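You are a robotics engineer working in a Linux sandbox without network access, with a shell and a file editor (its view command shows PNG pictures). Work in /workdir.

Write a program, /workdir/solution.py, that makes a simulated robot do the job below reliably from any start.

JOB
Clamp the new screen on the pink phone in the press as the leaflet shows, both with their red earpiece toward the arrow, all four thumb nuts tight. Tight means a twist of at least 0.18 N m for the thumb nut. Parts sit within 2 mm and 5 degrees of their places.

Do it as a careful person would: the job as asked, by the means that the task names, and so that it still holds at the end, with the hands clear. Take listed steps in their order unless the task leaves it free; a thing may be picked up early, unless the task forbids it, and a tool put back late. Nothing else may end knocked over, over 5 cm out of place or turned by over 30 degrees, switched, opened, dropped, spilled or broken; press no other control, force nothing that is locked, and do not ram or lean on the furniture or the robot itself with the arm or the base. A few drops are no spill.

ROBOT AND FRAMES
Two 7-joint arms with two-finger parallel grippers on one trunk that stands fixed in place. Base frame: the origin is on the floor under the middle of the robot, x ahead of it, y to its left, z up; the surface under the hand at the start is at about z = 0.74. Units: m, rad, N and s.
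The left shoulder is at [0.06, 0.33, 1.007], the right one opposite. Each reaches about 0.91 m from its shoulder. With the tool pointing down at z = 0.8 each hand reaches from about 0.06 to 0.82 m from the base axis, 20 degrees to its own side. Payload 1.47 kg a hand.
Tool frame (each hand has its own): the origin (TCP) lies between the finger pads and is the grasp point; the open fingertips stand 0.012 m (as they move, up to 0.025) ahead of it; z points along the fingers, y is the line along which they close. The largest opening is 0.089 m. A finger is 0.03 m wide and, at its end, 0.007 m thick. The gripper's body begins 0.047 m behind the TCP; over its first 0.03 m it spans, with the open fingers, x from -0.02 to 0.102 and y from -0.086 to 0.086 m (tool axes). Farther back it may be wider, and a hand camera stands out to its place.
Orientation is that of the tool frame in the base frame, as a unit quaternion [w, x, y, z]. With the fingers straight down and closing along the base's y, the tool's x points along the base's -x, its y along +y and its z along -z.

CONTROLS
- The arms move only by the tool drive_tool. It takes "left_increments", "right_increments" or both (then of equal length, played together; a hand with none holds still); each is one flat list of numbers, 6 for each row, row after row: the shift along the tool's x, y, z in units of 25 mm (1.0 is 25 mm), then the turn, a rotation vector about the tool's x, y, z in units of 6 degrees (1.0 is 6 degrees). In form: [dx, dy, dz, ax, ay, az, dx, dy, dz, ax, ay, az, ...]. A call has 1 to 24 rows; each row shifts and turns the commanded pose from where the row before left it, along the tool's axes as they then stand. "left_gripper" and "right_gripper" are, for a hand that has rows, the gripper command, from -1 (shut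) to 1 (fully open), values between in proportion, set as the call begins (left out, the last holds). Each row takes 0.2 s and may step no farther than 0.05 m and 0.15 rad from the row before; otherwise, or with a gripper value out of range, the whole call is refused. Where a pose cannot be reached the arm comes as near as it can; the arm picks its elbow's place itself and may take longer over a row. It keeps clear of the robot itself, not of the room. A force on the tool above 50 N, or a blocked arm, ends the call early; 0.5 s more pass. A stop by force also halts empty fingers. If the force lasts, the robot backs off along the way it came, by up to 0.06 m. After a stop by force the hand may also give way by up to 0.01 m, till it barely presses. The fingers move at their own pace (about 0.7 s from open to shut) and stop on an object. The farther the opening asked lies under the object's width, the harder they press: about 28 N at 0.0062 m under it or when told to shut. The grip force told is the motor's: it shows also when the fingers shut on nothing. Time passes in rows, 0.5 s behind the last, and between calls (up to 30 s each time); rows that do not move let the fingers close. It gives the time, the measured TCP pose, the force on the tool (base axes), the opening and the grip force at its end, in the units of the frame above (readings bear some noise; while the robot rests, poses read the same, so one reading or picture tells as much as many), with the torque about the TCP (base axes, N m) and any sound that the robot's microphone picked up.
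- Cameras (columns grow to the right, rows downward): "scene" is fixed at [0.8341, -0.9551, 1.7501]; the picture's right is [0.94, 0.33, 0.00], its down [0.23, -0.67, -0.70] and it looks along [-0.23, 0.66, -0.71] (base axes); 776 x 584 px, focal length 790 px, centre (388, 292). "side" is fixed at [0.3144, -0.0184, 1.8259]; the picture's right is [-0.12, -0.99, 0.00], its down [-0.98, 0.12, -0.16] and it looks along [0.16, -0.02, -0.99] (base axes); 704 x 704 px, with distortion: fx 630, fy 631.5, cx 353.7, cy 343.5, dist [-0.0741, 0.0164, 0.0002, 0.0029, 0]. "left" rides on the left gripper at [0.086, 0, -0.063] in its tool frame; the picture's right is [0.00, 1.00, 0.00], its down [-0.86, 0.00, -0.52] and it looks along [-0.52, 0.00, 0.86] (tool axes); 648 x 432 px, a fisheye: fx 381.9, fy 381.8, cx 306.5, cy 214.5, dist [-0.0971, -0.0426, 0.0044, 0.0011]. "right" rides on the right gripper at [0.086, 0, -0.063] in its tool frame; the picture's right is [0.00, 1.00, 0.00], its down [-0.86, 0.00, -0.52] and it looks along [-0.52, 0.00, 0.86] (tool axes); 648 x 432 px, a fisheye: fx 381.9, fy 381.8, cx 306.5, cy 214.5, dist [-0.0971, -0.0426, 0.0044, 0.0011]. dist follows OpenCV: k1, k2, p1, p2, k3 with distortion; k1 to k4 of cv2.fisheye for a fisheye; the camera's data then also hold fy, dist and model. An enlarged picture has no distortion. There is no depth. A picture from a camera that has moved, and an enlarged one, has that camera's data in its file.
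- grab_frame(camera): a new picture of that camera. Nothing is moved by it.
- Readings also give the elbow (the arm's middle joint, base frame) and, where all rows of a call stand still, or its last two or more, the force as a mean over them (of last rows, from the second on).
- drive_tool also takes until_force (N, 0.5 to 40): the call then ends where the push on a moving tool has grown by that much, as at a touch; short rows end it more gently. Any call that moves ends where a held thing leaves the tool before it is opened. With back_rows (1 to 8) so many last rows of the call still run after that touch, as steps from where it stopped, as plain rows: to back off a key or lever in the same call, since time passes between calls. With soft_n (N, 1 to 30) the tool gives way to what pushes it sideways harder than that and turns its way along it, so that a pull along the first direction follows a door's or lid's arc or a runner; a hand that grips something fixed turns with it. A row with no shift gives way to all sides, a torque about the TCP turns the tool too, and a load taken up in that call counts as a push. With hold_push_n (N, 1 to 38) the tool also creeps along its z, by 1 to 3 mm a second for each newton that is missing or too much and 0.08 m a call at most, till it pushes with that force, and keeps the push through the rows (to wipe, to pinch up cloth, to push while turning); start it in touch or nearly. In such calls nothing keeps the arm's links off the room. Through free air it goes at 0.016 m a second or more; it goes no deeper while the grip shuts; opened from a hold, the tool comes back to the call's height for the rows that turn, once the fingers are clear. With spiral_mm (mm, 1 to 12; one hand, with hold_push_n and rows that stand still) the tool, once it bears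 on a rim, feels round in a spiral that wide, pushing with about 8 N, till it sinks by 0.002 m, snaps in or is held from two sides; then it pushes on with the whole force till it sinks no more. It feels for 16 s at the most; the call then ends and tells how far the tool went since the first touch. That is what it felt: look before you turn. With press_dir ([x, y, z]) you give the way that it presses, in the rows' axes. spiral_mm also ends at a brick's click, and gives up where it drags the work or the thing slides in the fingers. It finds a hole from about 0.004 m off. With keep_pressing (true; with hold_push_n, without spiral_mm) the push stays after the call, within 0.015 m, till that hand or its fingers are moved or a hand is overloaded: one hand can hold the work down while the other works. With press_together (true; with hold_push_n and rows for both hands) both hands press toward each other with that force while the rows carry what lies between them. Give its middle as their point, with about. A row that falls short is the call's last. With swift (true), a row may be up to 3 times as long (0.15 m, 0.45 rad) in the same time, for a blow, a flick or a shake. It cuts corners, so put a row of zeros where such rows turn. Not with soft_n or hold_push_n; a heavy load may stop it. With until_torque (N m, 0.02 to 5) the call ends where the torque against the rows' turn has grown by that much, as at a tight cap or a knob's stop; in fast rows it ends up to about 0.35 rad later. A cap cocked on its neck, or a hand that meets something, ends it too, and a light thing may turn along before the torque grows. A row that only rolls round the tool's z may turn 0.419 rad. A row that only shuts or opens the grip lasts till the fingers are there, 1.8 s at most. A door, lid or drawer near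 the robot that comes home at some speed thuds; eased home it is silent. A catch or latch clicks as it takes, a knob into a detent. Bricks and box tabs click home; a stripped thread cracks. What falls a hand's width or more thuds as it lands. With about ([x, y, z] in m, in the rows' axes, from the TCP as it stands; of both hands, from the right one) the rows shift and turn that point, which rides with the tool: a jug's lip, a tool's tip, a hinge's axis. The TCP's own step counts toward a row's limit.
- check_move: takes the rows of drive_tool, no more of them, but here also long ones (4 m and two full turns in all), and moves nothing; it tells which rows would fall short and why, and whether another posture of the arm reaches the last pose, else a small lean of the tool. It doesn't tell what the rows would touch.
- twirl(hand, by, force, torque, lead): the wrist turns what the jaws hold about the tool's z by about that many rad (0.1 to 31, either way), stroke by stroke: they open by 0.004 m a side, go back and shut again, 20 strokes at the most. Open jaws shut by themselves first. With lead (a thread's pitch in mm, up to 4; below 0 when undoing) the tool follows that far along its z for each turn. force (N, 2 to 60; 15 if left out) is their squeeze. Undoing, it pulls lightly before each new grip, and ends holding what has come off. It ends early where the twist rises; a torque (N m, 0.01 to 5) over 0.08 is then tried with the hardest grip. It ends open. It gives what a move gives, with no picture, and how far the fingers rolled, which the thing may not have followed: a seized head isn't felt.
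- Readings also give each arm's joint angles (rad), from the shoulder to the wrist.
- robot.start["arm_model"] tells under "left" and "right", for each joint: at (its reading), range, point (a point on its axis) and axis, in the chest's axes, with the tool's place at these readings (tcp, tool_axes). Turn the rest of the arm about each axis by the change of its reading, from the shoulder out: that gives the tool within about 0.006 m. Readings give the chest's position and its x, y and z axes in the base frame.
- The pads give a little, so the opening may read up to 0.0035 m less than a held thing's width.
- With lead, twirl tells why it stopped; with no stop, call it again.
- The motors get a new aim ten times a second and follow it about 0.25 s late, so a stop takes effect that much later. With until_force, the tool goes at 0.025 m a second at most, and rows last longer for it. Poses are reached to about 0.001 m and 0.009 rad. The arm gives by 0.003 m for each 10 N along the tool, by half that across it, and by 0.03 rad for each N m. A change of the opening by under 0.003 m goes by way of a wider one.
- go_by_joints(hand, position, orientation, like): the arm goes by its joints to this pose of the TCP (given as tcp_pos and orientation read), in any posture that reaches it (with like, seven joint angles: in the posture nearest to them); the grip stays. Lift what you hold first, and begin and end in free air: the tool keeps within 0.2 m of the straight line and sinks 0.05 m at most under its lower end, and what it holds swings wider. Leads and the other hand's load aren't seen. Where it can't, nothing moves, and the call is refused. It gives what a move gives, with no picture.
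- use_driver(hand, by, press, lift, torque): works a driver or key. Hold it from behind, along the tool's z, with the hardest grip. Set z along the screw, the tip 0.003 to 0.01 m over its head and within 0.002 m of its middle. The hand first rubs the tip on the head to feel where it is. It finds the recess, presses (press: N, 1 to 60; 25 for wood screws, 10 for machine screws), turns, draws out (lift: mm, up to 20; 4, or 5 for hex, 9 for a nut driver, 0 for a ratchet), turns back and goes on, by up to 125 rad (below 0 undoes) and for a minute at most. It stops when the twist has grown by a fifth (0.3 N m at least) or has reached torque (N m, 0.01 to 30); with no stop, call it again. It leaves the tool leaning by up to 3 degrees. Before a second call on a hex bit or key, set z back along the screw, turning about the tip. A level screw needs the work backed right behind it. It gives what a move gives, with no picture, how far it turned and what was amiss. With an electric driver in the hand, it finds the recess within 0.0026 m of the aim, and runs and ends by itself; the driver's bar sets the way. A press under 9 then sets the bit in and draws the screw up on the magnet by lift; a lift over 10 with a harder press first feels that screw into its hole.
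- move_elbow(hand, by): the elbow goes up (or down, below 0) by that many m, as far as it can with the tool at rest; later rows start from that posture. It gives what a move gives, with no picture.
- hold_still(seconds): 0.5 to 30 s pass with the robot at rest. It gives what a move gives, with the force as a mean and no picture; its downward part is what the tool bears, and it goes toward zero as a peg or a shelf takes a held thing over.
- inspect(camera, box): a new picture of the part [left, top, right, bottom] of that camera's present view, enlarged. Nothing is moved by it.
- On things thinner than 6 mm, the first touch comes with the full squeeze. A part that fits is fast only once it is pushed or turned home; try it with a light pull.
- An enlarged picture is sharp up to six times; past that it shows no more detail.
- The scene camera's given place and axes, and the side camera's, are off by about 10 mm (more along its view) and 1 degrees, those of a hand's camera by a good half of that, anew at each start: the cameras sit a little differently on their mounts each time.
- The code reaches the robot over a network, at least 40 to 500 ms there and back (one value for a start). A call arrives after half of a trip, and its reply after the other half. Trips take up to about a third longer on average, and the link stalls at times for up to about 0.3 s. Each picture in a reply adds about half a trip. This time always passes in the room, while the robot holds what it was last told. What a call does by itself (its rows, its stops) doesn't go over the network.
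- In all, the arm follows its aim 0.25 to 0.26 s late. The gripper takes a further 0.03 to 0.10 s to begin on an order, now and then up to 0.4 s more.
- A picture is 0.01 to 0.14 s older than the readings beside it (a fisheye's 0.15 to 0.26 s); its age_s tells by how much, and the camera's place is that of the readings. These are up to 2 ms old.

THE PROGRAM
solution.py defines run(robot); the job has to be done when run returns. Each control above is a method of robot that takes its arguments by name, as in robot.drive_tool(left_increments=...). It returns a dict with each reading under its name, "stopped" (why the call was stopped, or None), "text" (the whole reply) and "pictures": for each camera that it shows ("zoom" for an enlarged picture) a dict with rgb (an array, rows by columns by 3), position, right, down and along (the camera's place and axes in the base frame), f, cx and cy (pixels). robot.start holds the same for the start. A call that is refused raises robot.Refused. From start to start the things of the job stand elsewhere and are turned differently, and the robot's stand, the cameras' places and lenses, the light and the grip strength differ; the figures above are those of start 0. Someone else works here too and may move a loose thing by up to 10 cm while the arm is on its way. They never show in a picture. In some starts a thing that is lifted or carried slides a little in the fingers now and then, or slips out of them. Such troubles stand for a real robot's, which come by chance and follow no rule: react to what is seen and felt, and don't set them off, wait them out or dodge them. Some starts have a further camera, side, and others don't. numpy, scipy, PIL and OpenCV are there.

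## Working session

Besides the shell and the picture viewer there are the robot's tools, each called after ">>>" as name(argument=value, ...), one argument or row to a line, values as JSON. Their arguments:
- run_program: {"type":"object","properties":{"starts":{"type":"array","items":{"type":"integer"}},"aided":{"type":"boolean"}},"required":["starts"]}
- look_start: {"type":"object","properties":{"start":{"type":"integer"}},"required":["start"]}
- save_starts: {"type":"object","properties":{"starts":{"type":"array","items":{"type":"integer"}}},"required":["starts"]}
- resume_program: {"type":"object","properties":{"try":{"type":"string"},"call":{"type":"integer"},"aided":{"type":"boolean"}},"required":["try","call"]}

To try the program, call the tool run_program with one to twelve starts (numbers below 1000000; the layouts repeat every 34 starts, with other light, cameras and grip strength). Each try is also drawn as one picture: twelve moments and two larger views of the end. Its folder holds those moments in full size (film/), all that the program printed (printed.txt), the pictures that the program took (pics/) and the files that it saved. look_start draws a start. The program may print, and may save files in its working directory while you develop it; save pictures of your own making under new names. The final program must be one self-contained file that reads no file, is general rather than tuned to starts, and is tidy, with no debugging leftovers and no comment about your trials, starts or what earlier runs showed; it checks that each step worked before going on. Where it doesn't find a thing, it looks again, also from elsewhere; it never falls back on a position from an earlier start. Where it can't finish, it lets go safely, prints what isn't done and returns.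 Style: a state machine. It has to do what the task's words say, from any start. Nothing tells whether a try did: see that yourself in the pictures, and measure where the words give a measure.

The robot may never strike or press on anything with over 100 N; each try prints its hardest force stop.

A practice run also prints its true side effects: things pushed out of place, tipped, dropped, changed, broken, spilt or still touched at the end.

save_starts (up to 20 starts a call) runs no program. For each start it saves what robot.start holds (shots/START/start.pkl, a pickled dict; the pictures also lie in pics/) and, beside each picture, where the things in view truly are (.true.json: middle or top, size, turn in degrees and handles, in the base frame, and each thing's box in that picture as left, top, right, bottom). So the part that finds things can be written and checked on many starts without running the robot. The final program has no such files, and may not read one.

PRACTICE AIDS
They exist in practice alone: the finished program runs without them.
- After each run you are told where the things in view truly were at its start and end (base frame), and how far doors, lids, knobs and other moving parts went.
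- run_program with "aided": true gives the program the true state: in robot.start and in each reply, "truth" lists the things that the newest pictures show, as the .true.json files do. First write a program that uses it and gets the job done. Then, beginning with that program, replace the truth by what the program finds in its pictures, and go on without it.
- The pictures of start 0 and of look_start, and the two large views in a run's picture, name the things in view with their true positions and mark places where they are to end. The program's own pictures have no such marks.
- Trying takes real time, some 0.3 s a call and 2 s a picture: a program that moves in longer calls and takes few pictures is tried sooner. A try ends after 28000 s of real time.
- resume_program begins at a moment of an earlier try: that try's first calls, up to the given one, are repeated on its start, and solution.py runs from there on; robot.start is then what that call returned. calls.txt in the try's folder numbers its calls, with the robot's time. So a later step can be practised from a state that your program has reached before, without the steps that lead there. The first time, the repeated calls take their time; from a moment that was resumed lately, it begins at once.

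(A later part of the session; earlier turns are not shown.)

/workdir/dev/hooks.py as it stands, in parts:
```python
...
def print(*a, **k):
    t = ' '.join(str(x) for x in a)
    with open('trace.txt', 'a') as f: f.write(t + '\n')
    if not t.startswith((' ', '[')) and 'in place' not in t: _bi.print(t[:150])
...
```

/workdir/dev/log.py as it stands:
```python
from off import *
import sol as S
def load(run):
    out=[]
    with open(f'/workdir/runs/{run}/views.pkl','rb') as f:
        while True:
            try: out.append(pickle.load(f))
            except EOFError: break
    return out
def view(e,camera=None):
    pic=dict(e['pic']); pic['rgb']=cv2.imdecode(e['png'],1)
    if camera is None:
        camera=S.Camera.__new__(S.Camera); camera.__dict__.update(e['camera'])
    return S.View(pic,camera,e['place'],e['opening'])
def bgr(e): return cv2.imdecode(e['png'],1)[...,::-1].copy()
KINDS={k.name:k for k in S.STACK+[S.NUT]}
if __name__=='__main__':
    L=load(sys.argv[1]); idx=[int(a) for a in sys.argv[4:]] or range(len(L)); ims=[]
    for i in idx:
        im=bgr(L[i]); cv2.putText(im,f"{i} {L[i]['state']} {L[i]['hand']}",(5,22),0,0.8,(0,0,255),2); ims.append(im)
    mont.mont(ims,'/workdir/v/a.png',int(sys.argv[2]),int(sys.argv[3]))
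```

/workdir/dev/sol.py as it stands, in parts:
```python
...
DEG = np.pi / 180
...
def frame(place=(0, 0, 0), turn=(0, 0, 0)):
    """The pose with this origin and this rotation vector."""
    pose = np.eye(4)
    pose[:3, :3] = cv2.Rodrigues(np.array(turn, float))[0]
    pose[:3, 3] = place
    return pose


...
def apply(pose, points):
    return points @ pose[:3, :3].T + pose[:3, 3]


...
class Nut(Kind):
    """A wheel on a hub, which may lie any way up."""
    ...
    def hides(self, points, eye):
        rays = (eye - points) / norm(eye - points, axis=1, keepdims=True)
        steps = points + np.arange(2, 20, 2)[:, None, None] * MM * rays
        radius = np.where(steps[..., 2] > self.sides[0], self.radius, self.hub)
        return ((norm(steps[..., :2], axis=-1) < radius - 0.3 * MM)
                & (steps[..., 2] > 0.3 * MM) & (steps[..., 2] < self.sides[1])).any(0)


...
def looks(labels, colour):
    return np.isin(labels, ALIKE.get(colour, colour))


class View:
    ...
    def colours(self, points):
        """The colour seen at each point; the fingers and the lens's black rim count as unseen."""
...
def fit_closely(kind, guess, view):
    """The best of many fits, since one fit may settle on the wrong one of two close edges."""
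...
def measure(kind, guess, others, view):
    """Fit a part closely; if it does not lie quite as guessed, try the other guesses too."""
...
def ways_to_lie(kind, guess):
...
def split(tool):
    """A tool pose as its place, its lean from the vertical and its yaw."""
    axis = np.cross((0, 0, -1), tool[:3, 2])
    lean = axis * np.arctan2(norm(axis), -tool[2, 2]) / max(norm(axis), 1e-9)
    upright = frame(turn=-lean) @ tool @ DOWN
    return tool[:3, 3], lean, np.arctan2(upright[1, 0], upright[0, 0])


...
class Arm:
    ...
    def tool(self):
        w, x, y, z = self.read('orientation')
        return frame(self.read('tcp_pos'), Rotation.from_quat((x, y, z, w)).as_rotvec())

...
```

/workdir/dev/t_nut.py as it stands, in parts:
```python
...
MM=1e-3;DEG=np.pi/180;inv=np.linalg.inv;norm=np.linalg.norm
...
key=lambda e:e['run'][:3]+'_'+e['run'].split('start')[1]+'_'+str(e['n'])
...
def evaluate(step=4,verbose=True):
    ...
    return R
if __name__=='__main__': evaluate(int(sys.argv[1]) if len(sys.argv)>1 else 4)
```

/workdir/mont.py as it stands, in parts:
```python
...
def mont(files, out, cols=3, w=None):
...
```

View /workdir/v/a.png

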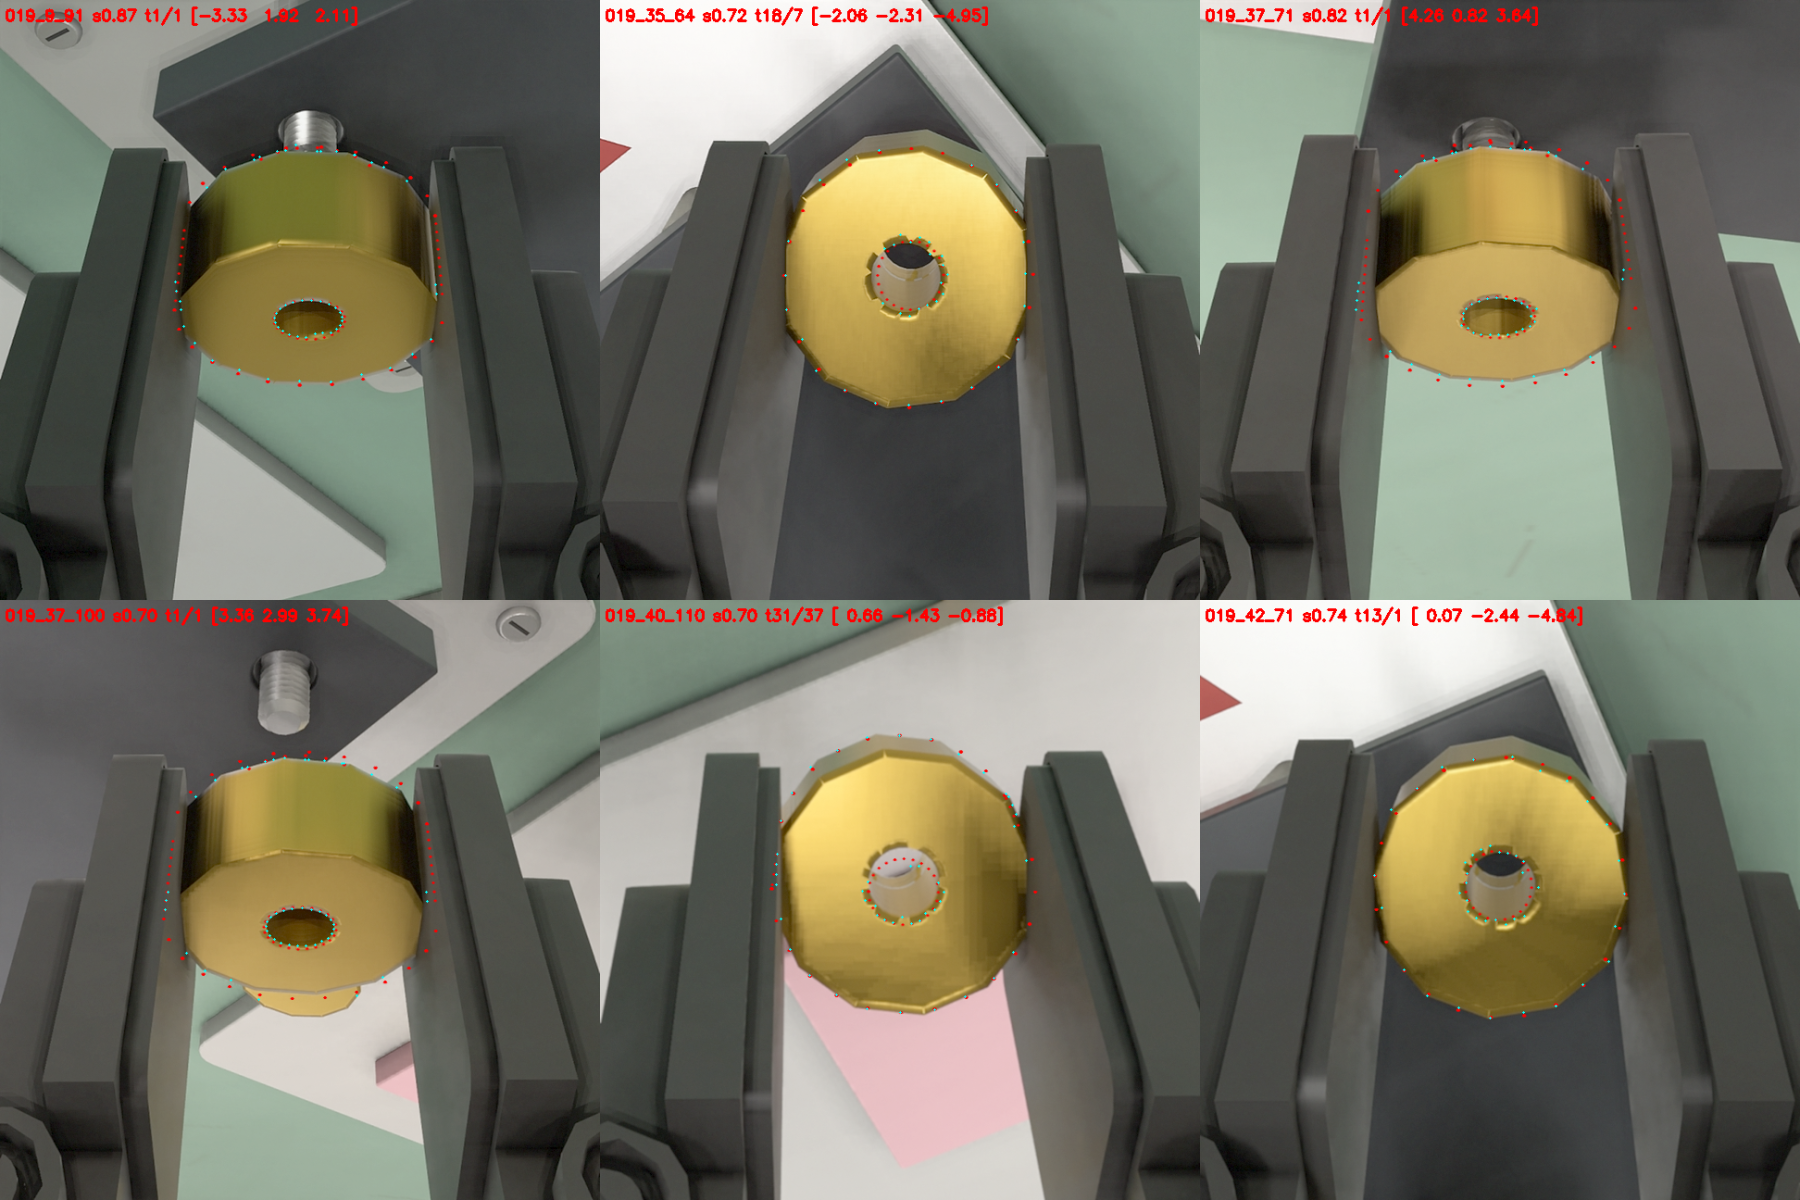

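```bash
cd /workdir/dev; cat > t_var.py <<'EOF'
import t_nut
from t_nut import *
UP=S.UP
CFG={}
def edges(self, eye):
    low, high = self.sides
    elevation = np.arctan2(eye[2] - (low + high) / 2, norm(eye[:2]))
    above = elevation > 0
    face, near, far = (UP, high, low) if above else (-UP, low, high)
    rim, hub, bore = self.spokes, self.spokes[::2], self.spokes[::4]
    facing = rim @ eye > self.radius
    rings = [(rim[~facing], self.radius, near, face, S.GOLD),
             (rim[facing], self.radius, far, -face, S.ANY),
             (hub[hub @ eye > self.hub] if above else hub, self.hub, 0.2 * MM, -UP, S.ANY)]
    if CFG.get('arc') and abs(elevation)>10*DEG:
        rings.append((rim[facing][::CFG['arc']], 12.67*MM, 14.8*MM if above else 4.2*MM, -face, S.ANY))
    if abs(elevation) > 20 * DEG:
        rings.append((bore, self.bore, self.height * above, 0 * UP, S.DARK))
    for normals, radius, z, outward, colour in rings:
        normals = normals[~self.hides(normals * radius + z * UP, eye)]
        yield normals * radius + z * UP, np.cross(UP, normals), normals + outward, colour
    if CFG.get('flank',12) and (abs(elevation)<CFG.get('flank_el',90)*DEG):
        flanks = rim[facing != np.roll(facing, 1)]
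        levels = np.linspace(low + MM, high - MM, int(CFG.get('flank',12) * np.cos(elevation)))
        normals = np.repeat(flanks, len(levels), 0)
        points = normals * self.radius + np.outer(np.tile(levels, len(flanks)), UP)
        yield points, np.tile(UP, (len(points), 1)), normals, CFG.get('fc',S.ANY)
S.Nut.edges=edges
if __name__=='__main__':
    for c in sys.argv[2:]:
        CFG.clear(); CFG.update(eval(c)); print('==',c); evaluate(int(sys.argv[1]))
EOF
timeout 570 python3 t_var.py 8 "dict(arc=1,flank_el=20)" "dict(arc=1,flank=5)" "dict(flank_el=20)"
```

```text
== dict(arc=1,flank_el=20)
held  plain  n  41 depth mean -2.73 sd  2.12 >3:  22 lateral 0.48 tilt>6:   0 tilt med 0.6 share p5 0.79 med 0.84 time 2.8
held  hard   n  25 depth mean  0.10 sd  7.99 >3:  19 lateral 0.98 tilt>6:   8 tilt med 2.0 share p5 0.72 med 0.80 time 3.5
lying plain  n  40 depth mean -2.32 sd  3.73 >3:  21 lateral 0.48 tilt>6:   1 tilt med 1.4 share p5 0.85 med 0.90 time 2.1
lying hard   n   7 depth mean -1.98 sd  6.53 >3:   7 lateral 0.61 tilt>6:   2 tilt med 1.6 share p5 0.87 med 0.89 time 2.6
018_0_59 l d-14.4 t2/0 s0.88; 018_0_77 h d-3.8 t-0/1 s0.90; 018_10_58 l d-6.4 t1/0 s0.90; 018_10_85 h d-8.3 t2/0 s0.82; 018_13_92 h d4.7 t-2/179 s0.74; 018_13_101 h d-30.8 t16/6 s0.86; 018_13_102 h d7.2 t14/6 s0.81; 018_14_58 l d-5.9 t2/0 s0.90; 018_14_76 l d5.5 t-178/180 s0.89; 018_14_82 h d5.8 t-6/180 s0.70; 018_14_91 h d-4.2 t-1/2 s0.84; 018_15_70 l d-5.4 t2/0 s0.84; 018_15_73 h d-3.2 t-0/1 s0.86; 018_15_79 h d-4.2 t1/1 s0.84; 018_15_88 h d-3.2 t2/0 s0.79; 018_2_71 l d-6.9 t1/0 s0.90; 018_2_92 l d3.0 t2/0 s0.86; 018_45_68 l d4.4 t4/0 s0.90; 018_45_79 l d-6.0 t2/0 s0.95; 018_45_120 l d-4.4 t1/0 s0.96; 018_46_89 l d-3.3 t1/0 s0.93; 018_7_73 l d-6.2 t2/0 s0.89; 018_7_116 h d4.0 t-1/179 s0.79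; 018_7_122 h d8.9 t2/90 s0.79; 018_7_140 l d1.3 t-178/180 s0.83; 018_9_74 l d-3.1 t1/0 s0.88; 018_9_81 l d5.6 t-178/180 s0.87; 019_10_59 l d-3.7 t1/0 s0.89; 019_10_67 l d-4.0 t1/0 s0.94; 019_10_85 h d-3.6 t0/1 s0.83; 019_10_94 l d-3.6 t1/0 s0.94; 019_35_64 h d5.4 t11/7 s0.71; 019_35_65 h d6.1 t13/7 s0.77; 019_35_67 l d-5.1 t1/0 s0.92; 019_35_98 h d-4.9 t-0/3 s0.82; 019_37_71 h d-5.4 t-0/1 s0.83; 019_37_73 h d-6.1 t0/0 s0.84; 019_37_84 h d-4.3 t1/0 s0.88; 019_37_93 h d-4.1 t-0/1 s0.90; 019_37_95 h d-3.7 t-1/2 s0.80; 019_37_99 h d-3.8 t-0/1 s0.83; 019_37_100 h d-5.0 t1/1 s0.74; 019_37_101 h d-3.1 t2/2 s0.82; 019_37_103 h d-4.0 t1/1 s0.81; 019_37_104 h d-3.5 t2/2 s0.79; 019_37_110 h d-3.8 t0/1 s0.84; 019_38_63 l d-5.9 t2/0 s0.91; 019_38_80 h d-4.1 t1/1 s0.85; 019_38_82 h d-4.5 t1/0 s0.80; 019_39_92 h d-4.7 t-0/2 s0.93; 019_39_101 h d-3.1 t-0/1 s0.86; 019_39_112 h d-3.7 t0/0 s0.85; 019_39_121 h d-3.5 t2/1 s0.82; 019_40_75 l d4.0 t-1/90 s0.88; 019_40_81 h d1.6 t-12/90 s0.89; 019_40_86 h d13.3 t2/35 s0.88; 019_40_89 l d-5.5 t1/0 s0.95; 019_40_112 l d-11.6 t2/0 s0.88; 019_40_125 h d4.9 t15/3 s0.76; 019_40_126 h d5.1 t17/3 s0.84; 019_40_130 h d-4.3 t-0/1 s0.84; 019_41_65 h d-4.4 t1/1 s0.87; 019_42_62 h d-3.2 t1/0 s0.93; 019_42_89 h d-5.0 t1/1 s0.77; 019_45_73 l d-3.5 t-0/41 s0.89; 019_48_83 l d-4.5 t1/0 s0.92; 019_48_92 l d-9.3 t1/0 s0.89; 019_72_70 h d-4.4 t1/1 s0.82; 019_72_86 l d-8.7 t2/0 s0.95; 019_72_98 l d-3.4 t3/0 s0.87; 019_9_83 l d-4.2 t3/0 s0.88
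== dict(arc=1,flank=5)
held  plain  n  41 depth mean -1.49 sd  1.75 >3:   9 lateral 0.46 tilt>6:   0 tilt med 0.9 share p5 0.77 med 0.84 time 2.6
held  hard   n  25 depth mean -0.05 sd  6.07 >3:  20 lateral 0.93 tilt>6:   7 tilt med 1.9 share p5 0.72 med 0.80 time 3.2
lying plain  n  40 depth mean  0.24 sd  2.16 >3:   3 lateral 0.45 tilt>6:   0 tilt med 1.4 share p5 0.85 med 0.89 time 2.2
lying hard   n   7 depth mean  0.46 sd  5.94 >3:   4 lateral 0.68 tilt>6:   2 tilt med 1.6 share p5 0.87 med 0.89 time 2.4
018_13_92 h d4.7 t-2/179 s0.74; 018_13_101 h d-4.0 t-1/6 s0.77; 018_13_102 h d-14.9 t12/6 s0.91; 018_14_76 l d7.2 t-177/180 s0.89; 018_14_91 h d-4.0 t-1/2 s0.88; 018_15_73 h d-4.7 t-0/1 s0.92; 018_45_68 l d4.5 t4/0 s0.90; 018_45_83 h d-5.2 t-1/3 s0.83; 018_7_116 h d4.8 t-5/179 s0.69; 018_7_122 h d9.7 t2/90 s0.76; 018_9_81 l d6.8 t-178/180 s0.88; 019_10_59 l d-5.2 t2/0 s0.94; 019_35_64 h d5.5 t11/7 s0.73; 019_35_65 h d4.9 t15/7 s0.72; 019_35_98 h d-5.1 t1/3 s0.77; 019_37_71 h d-5.3 t-1/1 s0.83; 019_37_73 h d-5.5 t1/0 s0.79; 019_37_93 h d-3.3 t0/1 s0.90; 019_37_95 h d-5.0 t-1/2 s0.80; 019_37_100 h d-5.4 t1/1 s0.75; 019_37_101 h d-3.1 t2/2 s0.81; 019_37_103 h d-5.8 t0/1 s0.81; 019_37_104 h d-4.4 t1/2 s0.81; 019_38_80 h d-3.6 t1/1 s0.82; 019_38_82 h d-3.2 t2/0 s0.78; 019_39_101 h d-3.5 t0/1 s0.84; 019_40_75 l d3.3 t-1/90 s0.86; 019_40_81 h d1.6 t-12/90 s0.89; 019_40_86 h d13.3 t2/35 s0.88; 019_40_112 l d-11.5 t1/0 s0.91; 019_40_125 h d5.2 t14/3 s0.78; 019_40_126 h d5.1 t17/3 s0.84; 019_41_65 h d-3.3 t-0/1 s0.86; 019_42_62 h d-3.5 t0/0 s0.88; 019_42_74 h d5.4 t9/1 s0.76; 019_48_92 l d-10.1 t1/0 s0.87; 019_9_91 h d-4.0 t1/1 s0.86
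== dict(flank_el=20)
held  plain  n  41 depth mean -1.45 sd  1.99 >3:  11 lateral 0.47 tilt>6:   0 tilt med 0.7 share p5 0.80 med 0.87 time 1.6
held  hard   n  25 depth mean -0.17 sd  8.39 >3:  21 lateral 0.93 tilt>6:   7 tilt med 1.7 share p5 0.67 med 0.79 time 2.8
lying plain  n  40 depth mean -1.11 sd  2.67 >3:  11 lateral 0.45 tilt>6:   0 tilt med 1.1 share p5 0.86 med 0.93 time 1.6
lying hard   n   7 depth mean -0.36 sd  5.95 >3:   7 lateral 0.66 tilt>6:   2 tilt med 0.7 share p5 0.88 med 0.90 time 2.0
018_10_58 l d-6.7 t1/0 s0.96; 018_13_72 l d-4.5 t2/0 s0.97; 018_13_92 h d4.5 t-2/179 s0.77; 018_13_94 l d-3.5 t-1/90 s0.90; 018_13_101 h d-30.8 t16/6 s0.86; 018_13_102 h d6.6 t13/6 s0.81; 018_14_76 l d8.1 t-173/180 s0.89; 018_14_82 h d6.7 t-6/180 s0.68; 018_14_100 h d-3.5 t-0/1 s0.95; 018_15_73 h d-5.3 t1/1 s0.93; 018_2_71 l d-3.5 t1/0 s0.92; 018_45_79 l d-4.9 t1/0 s0.98; 018_45_83 h d-3.1 t0/3 s0.82; 018_45_120 l d-5.4 t1/0 s0.98; 018_7_122 h d8.9 t2/90 s0.79; 018_9_65 h d-3.6 t1/0 s0.97; 018_9_81 l d7.0 t-173/180 s0.88; 019_10_59 l d-7.0 t1/0 s0.97; 019_35_64 h d5.0 t14/7 s0.65; 019_35_65 h d4.2 t14/7 s0.72; 019_35_67 l d-4.8 t1/0 s0.93; 019_35_87 h d-4.9 t1/0 s0.96; 019_37_71 h d-3.8 t-0/1 s0.81; 019_37_73 h d-4.4 t1/0 s0.82; 019_37_84 h d-3.0 t1/0 s0.87; 019_37_93 h d-4.3 t-1/1 s0.88; 019_37_95 h d-5.2 t1/2 s0.82; 019_37_99 h d-4.2 t-0/1 s0.84; 019_37_100 h d-5.9 t1/1 s0.73; 019_37_101 h d-4.2 t1/2 s0.83; 019_37_103 h d-4.3 t-0/1 s0.82; 019_37_104 h d-4.1 t1/2 s0.79; 019_37_110 h d-4.1 t-1/1 s0.86; 019_38_80 h d-4.6 t-0/1 s0.88; 019_39_101 h d-3.2 t1/1 s0.84; 019_39_112 h d-4.7 t1/0 s0.86; 019_40_75 l d4.0 t-1/90 s0.88; 019_40_79 l d-3.1 t-1/90 s0.86; 019_40_81 h d12.6 t2/90 s0.67; 019_40_86 h d12.8 t2/35 s0.87; 019_40_89 l d-5.4 t1/0 s0.98; 019_40_112 l d-6.1 t1/0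 s0.95; 019_40_125 h d4.9 t13/3 s0.77; 019_40_126 h d4.7 t16/3 s0.81; 019_41_65 h d-4.4 t-0/1 s0.91; 019_41_74 l d-5.4 t2/0 s0.99; 019_45_73 l d-5.2 t-0/41 s0.90; 019_48_83 l d-6.0 t1/0 s0.93; 019_72_86 l d-5.6 t1/0 s0.98; 019_9_91 h d-4.3 t-0/1 s0.88
```

```bash
cd /workdir/runs; grep -h -E "^[A-Z_]+:" 018_*/trace.txt 019_*/trace.txt | sed 's/[0-9.]\+//g' | cut -c1-90 | sort | uniq -c | sort -rn; cd ../dev; python3 - <<'EOF'
from log import *
D=pickle.load(open('nuts.pkl','rb'))
import collections
c=collections.Counter()
for e in D:
    if e['hold'] is None and e['state']=='approach':
        t=min(e['truth'],key=lambda t:np.linalg.norm(t['centre']-e['pose'][:3,3]))
        c[(round(t['centre'][2]*1000),t['tilt'])]+=1
print(sorted(c.items()))
print(D[0]['truth'][0])
print(np.array([e['press'][2,3] for e in D[::30]])*1000)
EOF
```

```text
     27 APPROACH: the thumb nut lies where no grasp fits
     17 RECOVER: the right arm cannot follow its way
     11 SEAT: the thumb nut has left the fingers
      8 APPROACH: the thumb nut is no longer there
      7 PROVE: a nut is not yet tight
      5 SEAT: the left arm cannot follow its way
      3 SEAT: the green silicone pad has left the fingers
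      3 GRASP: the thumb nut has left the fingers
      3 GRASP: the pressure plate has left the fingers
      2 SEAT: the pressure plate has left the fingers
      2 GRASP: the thumb nut has been moved
      2 GRASP: the fingers did not close on the thumb nut
      1 START_NUT: the nut has not caught its thread
      1 SET_ASIDE: the thumb nut has left the fingers
      1 SET_ASIDE: the pink phone has left the fingers
      1 SET_ASIDE: the left arm cannot follow its way
      1 SEAT: the pink phone has left the fingers
      1 RECOVER: it found no way there; nothing moved
      1 GRASP: the pressure plate has been moved
      1 GIVE_UP: the right arm cannot follow its way
      1 CALIBRATE: the views of the press do not agree
      1 APPROACH: the right arm cannot follow its way
[((747, 0), 109), ((747, 180), 7), ((748, 7), 1), ((750, 28), 1), ((750, 33), 2), ((751, 38), 2), ((751, 41), 14), ((751, 43), 2), ((751, 163), 2), ((752, 90), 11), ((753, 0), 19), ((753, 180), 6), ((760, 0), 4), ((792, 0), 9), ((793, 0), 8)]
{'name': 'thumb nut', 'centre': [0.373, -0.244, 0.747], 'size': [0.026, 0.026, 0.015], 'yaw': 63.0, 'tilt': 0, 'foot_top_z': [0.74, 0.755]}
[739.83 739.95 740.   740.   739.84 740.   739.81 740.03 739.79 739.83 739.74 739.97 739.97 739.92 739.95 739.92 740.07 739.94 739.94 739.74 740.19 739.98 739.82 739.8  739.91 739.94 740.   740.  ]
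```

```bash
cd /workdir/runs; grep -B12 -A3 "has not caught" 019_*/trace.txt | grep -v "settle" | cut -c1-230 | head -70
```

```text
019_start37/trace.txt-[c415 1329s/933s] CARRY thumb nut right
019_start37/trace.txt-   measure #99 [672.48 -54.51 802.2 ] y91.4 t1.3 share 0.79 4s err [-0.64  3.61  2.69] truth y78.0 t1 hold [ 5.41 -0.04 15.54] lean -10
019_start37/trace.txt-[c417 1341s/940s] SEAT thumb nut right
019_start37/trace.txt-   measure #100 [676.22 -58.05 804.25] y28.3 t1.1 share 0.70 4s err [3.36 2.99 3.74] truth y17.0 t1 hold [ 6.11 -0.11 14.7 ] lean -9
019_start37/trace.txt-   measure #101 [674.21 -57.65 792.37] y14.8 t3.5 share 0.80 3s err [1.82 2.11 1.86] truth y19.0 t2 hold [ 4.33 -0.08 16.67] lean -12
019_start37/trace.txt-      call 427 drive_tool {'until_force': 4} ['TOUCH'] [0.6726, -0.0599, 0.8191] F [-0.4, 0.1, 1.7] T [0.01, -0.02, 0.02] w 0.0241
019_start37/trace.txt-   lower gap 2.9 [674.67 -57.95 792.98] y14.7 t3.6 tool [672.6 -59.9 819.1] y40.8 t171.0 j [0.401, 1.072, 0.059, 0.799, -0.082, 1.428, -0.258]
019_start37/trace.txt-   tool [672.6 -59.9 819.1] y40.8 t171.0 w 0.0241 j [0.401, 1.072, 0.059, 0.799, -0.082, 1.428, -0.258]
019_start37/trace.txt-[c427 1377s/961s] START_NUT thumb nut right
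019_start37/trace.txt-      call 428 drive_tool {'hold_push_n': 5} [] [0.6725, -0.0594, 0.8191] F [0.0, -1.8, 2.0] T [-0.03, 0.0, 0.0] w 0.0241
019_start37/trace.txt-      call 429 drive_tool {'hold_push_n': 4} [] [0.6711, -0.0568, 0.8189] F [0.4, 0.3, 3.3] T [-0.01, -0.03, 0.03] w 0.0241
019_start37/trace.txt:START_NUT: the nut has not caught its thread
019_start37/trace.txt-[c430 1383s/966s] RECOVER thumb nut right
019_start37/trace.txt-[c431 1384s/966s] CARRY thumb nut right
019_start37/trace.txt-   measure #102 [672.37 -57.47 802.52] y-43.7 t1.4 share 0.80 2s err [ 2.2  -0.4   2.02] truth y-19.0 t2 hold [ 4.51 -0.06 16.36] lean -11
```

```bash
cd /workdir; ls shots/9 shots/9/pics; cat mont.py; python3 - <<'EOF'
import cv2,mont,glob
ims=[cv2.imread(sorted(glob.glob(f'shots/{s}/pics/*scene.png'))[0]) for s in (1,3,5,6,9,13)]
mont.mont(ims,'v/a.png',3,640)
EOF
```

```text
shots/9:
pics
start.pkl

shots/9/pics:
000_left.json
000_left.png
000_left.true.json
000_right.json
000_right.png
000_right.true.json
000_scene.json
000_scene.png
000_scene.true.json
000_side.json
000_side.png
000_side.true.json
import sys, cv2, numpy as np
def mont(files, out, cols=3, w=None):
    ims=[cv2.imread(f) if isinstance(f,str) else f for f in files]
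    if w: ims=[cv2.resize(i,(w,int(i.shape[0]*w/i.shape[1])),interpolation=cv2.INTER_AREA) for i in ims]
    H=max(i.shape[0] for i in ims); W=max(i.shape[1] for i in ims)
    rows=(len(ims)+cols-1)//cols
    M=np.zeros((rows*H,cols*W,3),np.uint8)
    for k,i in enumerate(ims):
        M[k//cols*H:k//cols*H+i.shape[0],k%cols*W:k%cols*W+i.shape[1]]=i
    cv2.imwrite(out,M)
if __name__=='__main__':
    mont(sys.argv[4:],sys.argv[1],int(sys.argv[2]),int(sys.argv[3]) or None)
```

View /workdir/v/a.png

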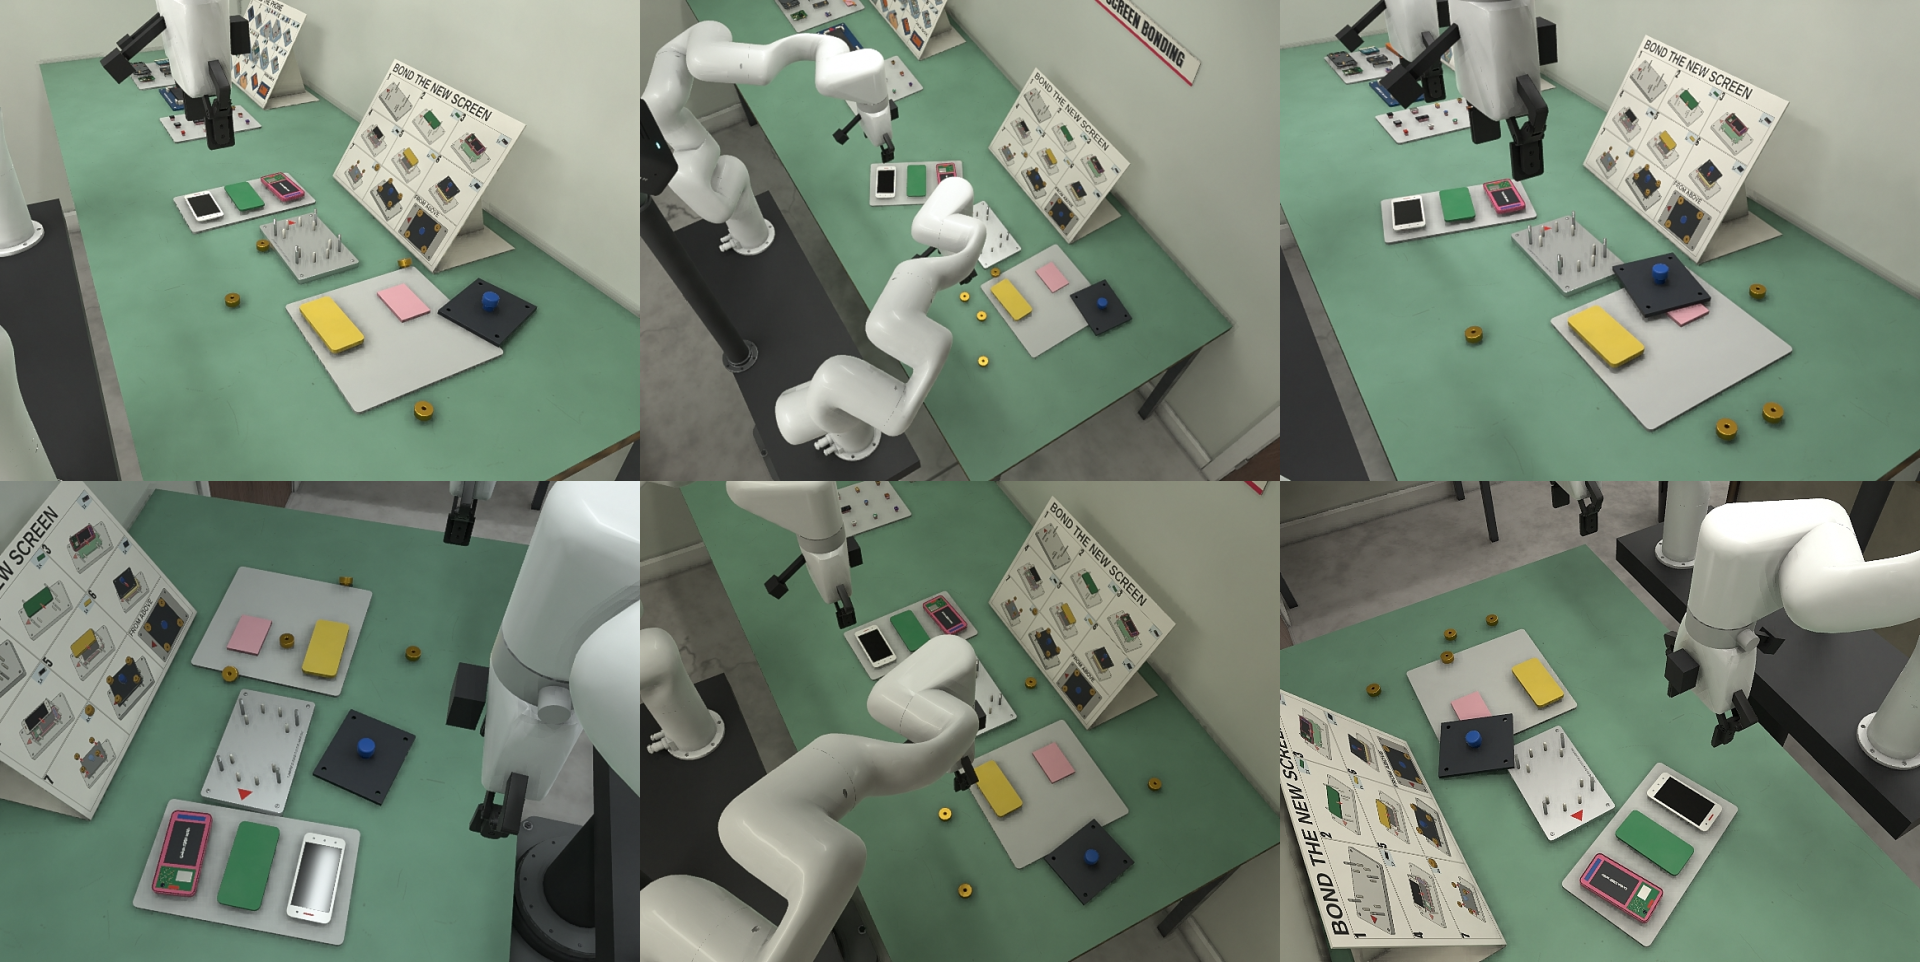

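```bash
cd /workdir/dev; cat rig.py; cat t_why.py; grep -n "found\|^[A-Z_]*:" ../runs/019_start9/trace.txt | cut -c1-150; grep -n "found\|^[A-Z_]*:" ../runs/019_start40/trace.txt | cut -c1-150
```

```text
from log import *
MM=1e-3;DEG=np.pi/180
class Robot:
    def __init__(s,start): s.start=pickle.load(open(f'/workdir/shots/{start}/start.pkl','rb')); s.Refused=KeyError
def job_at(run,upto,fitted=5):
    start=int(run.split("start")[1])%34; J=S.Job(Robot(start)); L=load(run)[:upto+1]; e=L[-1]; B=J.bench
    B.press,B.leaflet=e['press'],e['leaflet']; B.z=B.press[2,3]
    for a in J.arms:
        for x in L:
            if x['hand']==a.hand: a.camera.__dict__.update(x['camera'])
    cams={a.hand:a.camera for a in J.arms}
    for x in L:
        if x['pic'].get('model')=='fisheye':
            v=view(x,cams[x['hand']]); J.views.append(v); B.take_in(v,ageing=1.0 if x['state'] in('survey','calibrate') else 0.6)
    for k in S.STACK[:fitted]:
        J.kind=k; B.fitted.append((k,J.seats()[0]))
    return J,L
def show_map(B,path='/workdir/v/a.png',without=None):
    a=PAL[B.labels]; h=np.clip((B.heights(without)-B.z)/0.06*255,0,255).astype(np.uint8)
    f=lambda im: np.ascontiguousarray(im.transpose(1,0,2)[::-1,::-1])
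    mont.mont([f(a),f(cv2.applyColorMap(h,cv2.COLORMAP_JET))],path,2,800)
from rig import *
from collections import Counter
run,upto=sys.argv[1],int(sys.argv[2])
J,L=job_at(run,upto); B=J.bench; kind=J.kind=S.NUT
v=view(L[upto],[a.camera for a in J.arms if a.hand==L[upto]['hand']][0])
guess=L[upto]['pose']; J.arm.look_closely=lambda *a: v
pose,share=J.measure_lying(guess); print(pose[:3,3]*1000,np.degrees(S.tilt_of(pose)),share,'leaflet',B.leaflet[:3,3]*1000,yaw(B.leaflet))
without=B.covered_by(kind,pose,J.views[-1]); ob=S.Obstacles(B,without)
wide=kind.width+2*S.FINGER_ROOM; C=Counter(); rows=[]
for cost,tool in S.grips(kind,pose):
    if not any(a.reaches(tool) and a.reaches(S.backed(tool,S.HOVER/3)) for a in J.arms): C['reach']+=1; continue
    lift=max(0,0.5*MM-min(ob.finger_gap(tool,o) for o in (wide,kind.width))); t=S.raised(tool,lift)
    way=[S.backed(t,b) for b in np.linspace(0,S.HOVER,6)]
    lg=min(ob.leaflet_gap(s,wide) for s in way); fg=min(ob.finger_gap(s,wide) for s in way)
    bg=min((lambda p:(p[:,2]-S.look_up(ob.wide,p)).min())(S.apply(s,S.body_points(wide))) for s in way)
    lim=kind.overlap*(1+abs(pose[2,2]))/2
    rows.append((min(lim-lift,lg-3*MM,fg,bg-4*MM),f'yaw {np.degrees(S.split(tool)[2]):.0f} slant {np.degrees(S.slant(tool)):.0f} lift {lift*1000:.1f}/{lim*1000:.1f} leaflet {lg*1000:.0f} finger {fg*1000:.1f} body {bg*1000:.0f} cost {cost:.1f}'))
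print(C,len(rows))
for r in sorted(rows,reverse=True)[:14]: print(f'{r[0]*1000:.1f}',r[1])
c=np.round((pose[:2,3]-S.GRID_ORIGIN)/S.CELL).astype(int); w=70
sl=np.s_[max(0,c[1]-w):c[1]+w,max(0,c[0]-w):c[0]+w]
a=PAL[B.labels][sl]; h=np.clip((B.heights(without)-B.z)/0.06*255,0,255).astype(np.uint8)[sl]
f=lambda im: cv2.resize(np.ascontiguousarray(im.transpose(1,0,2)[::-1,::-1]),None,fx=5,fy=5,interpolation=0)
cv2.imwrite(f'/workdir/v/{sys.argv[3]}.png',np.hstack([f(a),f(cv2.applyColorMap(h,cv2.COLORMAP_JET))]))
6:   found [586.55 370.92 751.01] y91.6 t0.6
18:SEAT: the green silicone pad has left the fingers
21:   found [603.47 326.12 753.22] y71.9 t0.4
46:   found [681.5  373.92 752.23] y96.2 t0.7
71:   found [496.93 366.08 752.41] y90.8 t0.2
94:   found [564.38 -85.79 752.37] y92.4 t0.5
119:   found [ 659.51 -291.47  742.12] y102.4 t5.6
131:SEAT: the pressure plate has left the fingers
134:   found [ 653.07 -201.77  745.84] y167.8 t0.3
156:   found [232. 386. 743.] y0.0 t0.0
159:APPROACH: the thumb nut is no longer there
162:   found [236. 442. 743.] y0.0 t0.0
197:   found [ 418. -234.  743.] y0.0 t0.0
235:   found [764. 104. 743.] y0.0 t0.0
268:   found [236. 442. 743.] y0.0 t0.0
272:APPROACH: the thumb nut is no longer there
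275:   found [236. 442. 743.] y0.0 t0.0
280:APPROACH: the thumb nut is no longer there
283:   found [236. 442. 743.] y0.0 t0.0
291:GRASP: the fingers did not close on the thumb nut
294:   found [236. 442. 743.] y0.0 t0.0
298:APPROACH: the thumb nut is no longer there
301:   found [252. 504. 743.] y0.0 t0.0
304:APPROACH: the thumb nut is no longer there
307:   found [236. 442. 743.] y0.0 t0.0
312:APPROACH: the thumb nut is no longer there
315:   found [236. 442. 743.] y0.0 t0.0
320:APPROACH: the thumb nut is no longer there
323:   found [ 836. -176.  743.] y0.0 t0.0
6:   found [637.37 328.07 750.4 ] y91.6 t1.0
28:   found [732.21 333.64 752.64] y97.0 t0.5
50:   found [545.37 323.39 752.18] y92.1 t1.4
72:   found [626.99 -66.9  751.99] y90.4 t0.0
94:   found [523.52 118.07 740.36] y76.4 t0.5
116:   found [488.   -86.   743.19] y0.0 t0.0
128:SEAT: the thumb nut has left the fingers
131:   found [ 530.   -122.    743.19] y0.0 t0.0
140:GRASP: the thumb nut has left the fingers
143:   found [ 514.   -116.    743.19] y0.0 t0.0
170:SEAT: the left arm cannot follow its way
176:SEAT: the left arm cannot follow its way
182:SEAT: the left arm cannot follow its way
188:SEAT: the left arm cannot follow its way
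190:RECOVER: it found no way there; nothing moved
196:SEAT: the left arm cannot follow its way
204:SET_ASIDE: the left arm cannot follow its way
209:   found [482.   180.   743.19] y0.0 t0.0
242:   found [298.   146.   743.19] y0.0 t0.0
245:APPROACH: the thumb nut is no longer there
248:   found [680.   -66.   743.19] y0.0 t0.0
281:   found [768.    18.   743.19] y0.0 t0.0
327:   found [ 638.   -234.    743.19] y0.0 t0.0
```

```bash
cd /workdir/dev; sed -n 155,197p ../runs/019_start9/trace.txt | cut -c1-200; sed -n 268,292p ../runs/019_start9/trace.txt | cut -c1-170
```

```text
[c307 630s/447s] FIND thumb nut right
   found [232. 386. 743.] y0.0 t0.0
[c307 631s/447s] APPROACH thumb nut right
   measure #71 [310.07 420.66 795.46] y-4.7 t6.1 share 0.60 7s err [-138.47  507.01   55.92] truth y-156.0 t0 
APPROACH: the thumb nut is no longer there
[c313 657s/461s] RECOVER thumb nut left
[c317 669s/471s] FIND thumb nut left
   found [236. 442. 743.] y0.0 t0.0
[c317 670s/471s] APPROACH thumb nut left
   measure #74 [304.37 479.24 790.62] y-174.7 t38.6 share 0.72 7s err [-149.31  566.24   49.49] truth y-156.0 t0 
   measure #78 [448.87 -86.12 739.33] y10.1 t2.5 share 0.91 1s err [ 0.1   0.65 -0.18] truth y-156.0 t0 
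   grasp left [449.53 -86.82 768.91] y-50.0 t180.0 lean 0 hold [ 0.   -0.   19.08] lean 0 stretch 0.495
[c334 725s/506s] GRASP thumb nut left
   settle 3 calls [ 0.57  0.44 -0.11] [ 5.56 -7.01 -0.95] 
   settle 3 calls [-0.21  0.43 -0.41] [-0.12  4.47 -0.95] 
   tool [449.6 -86.7 793.6] y-50.1 t179.6 w 0.0238 j [1.051, 0.572, -0.262, 1.798, 0.197, 0.803, -0.183]
[c345 739s/523s] CARRY thumb nut left
   measure #80 [450.11 -86.93 764.46] y29.6 t0.6 share 0.86 1s err [ 0.03  0.04 -0.04] truth y-163.0 t1 hold [ 0.5  -0.19 19.34] lean -0
[c347 743s/524s] SEAT thumb nut left
   measure #81 [673.76  95.13 799.34] y143.6 t1.2 share 0.80 6s err [-0.09  0.18 -0.16] truth y-102.0 t1 hold [ 0.73 -0.03 19.16] lean 1
      call 354 drive_tool {'until_force': 4} ['TOUCH'] [0.6737, 0.0932, 0.8196] F [0.0, -0.1, -0.2] T [0.0, -0.01, -0.01] w 0.0238
   settle 4 calls [-0.43 -0.39 -2.1 ] [-2.9  8.   2.2] TOUCH
   measure #82 [674.63  92.08 791.05] y94.4 t0.9 share 0.85 1s err [ 0.7  -0.01  0.55] truth y-155.0 t0 hold [ 1.52 -0.08 18.36] lean 1
      call 357 drive_tool {'until_force': 4} ['TOUCH'] [0.6735, 0.0934, 0.8182] F [0.9, 0.6, -0.6] T [0.05, 0.01, 0.02] w 0.0238
   lower gap -0.1 [674.24  92.6  789.94] y94.4 t0.9 tool [673.5  93.4 818.2] y-42.8 t179.4 j [0.559, 0.822, -0.284, 1.302, 0.25, 1.047, -0.511]
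   tool [673.5  93.4 818.2] y-42.8 t179.4 w 0.0238 j [0.559, 0.822, -0.284, 1.302, 0.25, 1.047, -0.511]
[c357 772s/543s] START_NUT thumb nut left
      call 358 drive_tool {'hold_push_n': 5} [] [0.6735, 0.0934, 0.8182] F [-1.8, -0.1, 2.9] T [0.04, 0.04, 0.02] w 0.0238
      call 359 drive_tool {'hold_push_n': 4} [] [0.6739, 0.0935, 0.8181] F [-2.0, 0.0, 2.4] T [0.03, 0.09, 0.03] w 0.0238
      call 360 drive_tool {'until_force': 7} ['TOUCH'] [0.6739, 0.0935, 0.8181] F [0.2, 0.2, -0.8] T [-0.01, 0.06, 0.04] w 0.0238
[c362 781s/550s] RUN_DOWN thumb nut left
   settle 1 calls [-0.93  0.24 -0.02] [ 3.57 -2.7   2.22] 
   settle 3 calls [ 0.27 -0.54 -0.12] [ 3.93 -0.73  2.22] 
      call 369 twirl {'by': 31.0, 'torque': 0.09} ['fingers rolled: 18.675', 'strokes: 7'] [0.6743, 0.0929, 0.8168] F [-0.3, -0.2, 0.0] T [0.01, 0.01, -0.01] w 0.0393
      call 370 twirl {'by': 13.565317687416862, 'torque': 0.09} ['fingers rolled: 13.561', 'strokes: 6'] [0.6738, 0.0939, 0.8144] F [-0.7, 0.0, 0.1] T [-0.01, 0.01, 0.01] w 0.0374
   tool [673.8  93.2 872.7] y-69.4 t178.8 w 0.0346 j [0.241, 0.747, 0.204, 1.255, -0.173, 1.148, -0.749]
[c372 915s/680s] CHECK thumb nut left
   measure #83 [673.82  93.28 784.11] y91.6 t1.8 share 0.89 2s err [-0.12  0.05 -0.4 ] truth y133.0 t0 
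the thumb nut is in place
   miss [ 0.27  0.43 -5.9 ] y1.5 t1.8
[c374 920s/681s] NEXT_PART thumb nut left
[c374 920s/681s] FIND thumb nut left
   found [ 418. -234.  743.] y0.0 t0.0
   found [236. 442. 743.] y0.0 t0.0
[c483 1402s/1093s] APPROACH thumb nut left
   measure #101 [321.42 495.47 815.49] y-0.8 t12.3 share 0.75 6s err [-352.67  300.06   29.82] truth y-2.0 t0 
   measure #103 [356.51 518.35 839.32] y-100.3 t96.0 share 0.19 9s err [-323.86  325.24   45.54] truth y-2.0 t0 
APPROACH: the thumb nut is no longer there
[c494 1448s/1122s] RECOVER thumb nut left
[c496 1455s/1130s] FIND thumb nut left
   found [236. 442. 743.] y0.0 t0.0
[c496 1457s/1130s] APPROACH thumb nut left
   measure #106 [325.86 498.64 819.41] y-2.8 t19.7 share 0.88 1s err [-348.69  304.11   33.47] truth y-2.0 t0 
   measure #109 [615.17 128.58 893.45] y-2.9 t28.6 share 0.82 6s err [ 25.64  34.92 108.04] truth y120.0 t0 
   measure #111 [595.5  103.9  951.58] y-112.2 t97.1 share 0.51 7s err [ 16.94  10.94 158.65] truth y120.0 t0 
APPROACH: the thumb nut is no longer there
[c516 1528s/1176s] RECOVER thumb nut left
[c518 1541s/1184s] FIND thumb nut left
   found [236. 442. 743.] y0.0 t0.0
[c518 1542s/1184s] APPROACH thumb nut left
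   measure #114 [312.44 487.72 811.46] y141.1 t154.7 share 0.74 5s err [-358.35  290.64   11.68] truth y-2.0 t0 
   measure #116 [329.59 491.01 814.63] y-166.6 t177.4 share 0.78 9s err [-344.07  294.05   14.13] truth y-2.0 t0 
   grasp left [345.55 496.71 814.68] y20.0 t120.0 lean -60 hold [ 0.   -0.   19.08] lean 120 stretch 0.504
[c528 1586s/1205s] GRASP thumb nut left
   settle 2 calls [-0.28  0.72 -0.47] [ 1.85 -3.09 -2.4 ] 
   settle 5 calls [-0.4  -0.13  0.14] [-1.69 -5.73 -5.3 ] 
GRASP: the fingers did not close on the thumb nut
[c539 1607s/1230s] RECOVER thumb nut left
```

```bash
cd /workdir/dev; cat > t_gold.py <<'EOF'
from t_nut import *
import re
def traces():
    T={}
    for f in glob.glob('/workdir/runs/01[89]_start*/trace.txt'):
        run=f.split('/')[-2]
        for l in open(f):
            m=re.match(r'\s+measure #(\d+) .*share ([\d.]+).* err \[([^\]]*)\]',l)
            if m: T[run,int(m[1])]=(float(m[2]),norm(np.array(m[3].split(),float)))
    return T
T=traces()
def one(i):
    e=D[i]
    if (e['run'],e['n']) not in T or not e['truth']: return None
    s0,err=T[e['run'],e['n']]
    if err<20 and i%3: return None
    v=view(e); held=e['hold'] is not None
    g=v.tool@e['hold'] if held else e['pose']; C=np.array([0,0,.0075])
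    if err<20 and not held:
        t=min(e['truth'],key=lambda t:norm(t['centre']-S.apply(g,C))); 
        if t['tilt']>20: g=None
        else: g=S.frame(np.array(t['centre'])-C)
    if g is None: pose,share=S.measure(S.NUT,S.frame(np.array(t['centre'])-C),S.ways_to_lie(S.NUT,S.frame(np.array(t['centre'])-C)),v)
    else: pose,share=S.fit_closely(S.NUT,g,v)
    N=S.NUT; mid=N.waist*S.UP
    f=lambda k: S.looks(v.colours(S.apply(pose,mid+(N.hull-mid)*k)),S.GOLD).mean()
    return key(e),held,err,s0,share,f(0.7),f(0.85)
with Pool(2) as p: R=[r for r in p.map(one,range(len(D)),4) if r]
A=np.array([r[2:] for r in R]); good=A[:,0]<20
print('true',good.sum(),np.percentile(A[good,3],[0,1,5,50]),np.percentile(A[good,4],[0,1,5,50]))
print([(r[0],round(r[5],2)) for r in R if r[2]<20 and r[5]<0.5])
for r in R:
    if r[2]>=20: print(r[0],r[1],np.round(r[2:],2))
EOF
timeout 570 python3 t_gold.py
```

```text
true 227 [0.67 0.71 0.92 1.  ] [0.59 0.65 0.88 1.  ]
[]
018_13_101 True [31.35  0.86  0.7   0.81  0.79]
019_40_75 False [56.97  0.71  0.65  0.99  0.99]
019_40_96 False [345.72   0.33   0.12   0.     0.  ]
019_9_71 False [528.55   0.6    0.6    0.     0.  ]
019_9_74 False [587.68   0.72   0.66   0.     0.  ]
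019_9_101 False [464.01   0.75   0.75   0.     0.  ]
019_9_103 False [461.24   0.19   0.15   0.     0.  ]
019_9_106 False [463.88   0.88   0.88   0.     0.  ]
019_9_109 False [116.4    0.82   0.44   0.     0.  ]
019_9_111 False [159.93   0.51   0.     0.     0.  ]
019_9_114 False [461.54   0.74   0.6    0.     0.  ]
019_9_116 False [452.82   0.78   0.78   0.08   0.24]
019_9_120 False [461.17   0.86   0.86   0.     0.  ]
019_9_122 False [464.89   0.55   0.     0.     0.  ]
019_9_125 False [524.36   0.37   0.     0.     0.  ]
019_9_128 False [472.23   0.9    0.27   0.     0.  ]
019_9_130 False [505.65   0.64   0.4    0.45   0.4 ]
019_9_132 False [484.57   0.6    0.55   0.     0.  ]
019_9_135 False [463.01   0.96   0.96   0.     0.  ]
019_9_137 False [464.33   0.68   0.16   0.     0.  ]
019_9_140 False [53.97  0.49  0.31  0.    0.  ]
```

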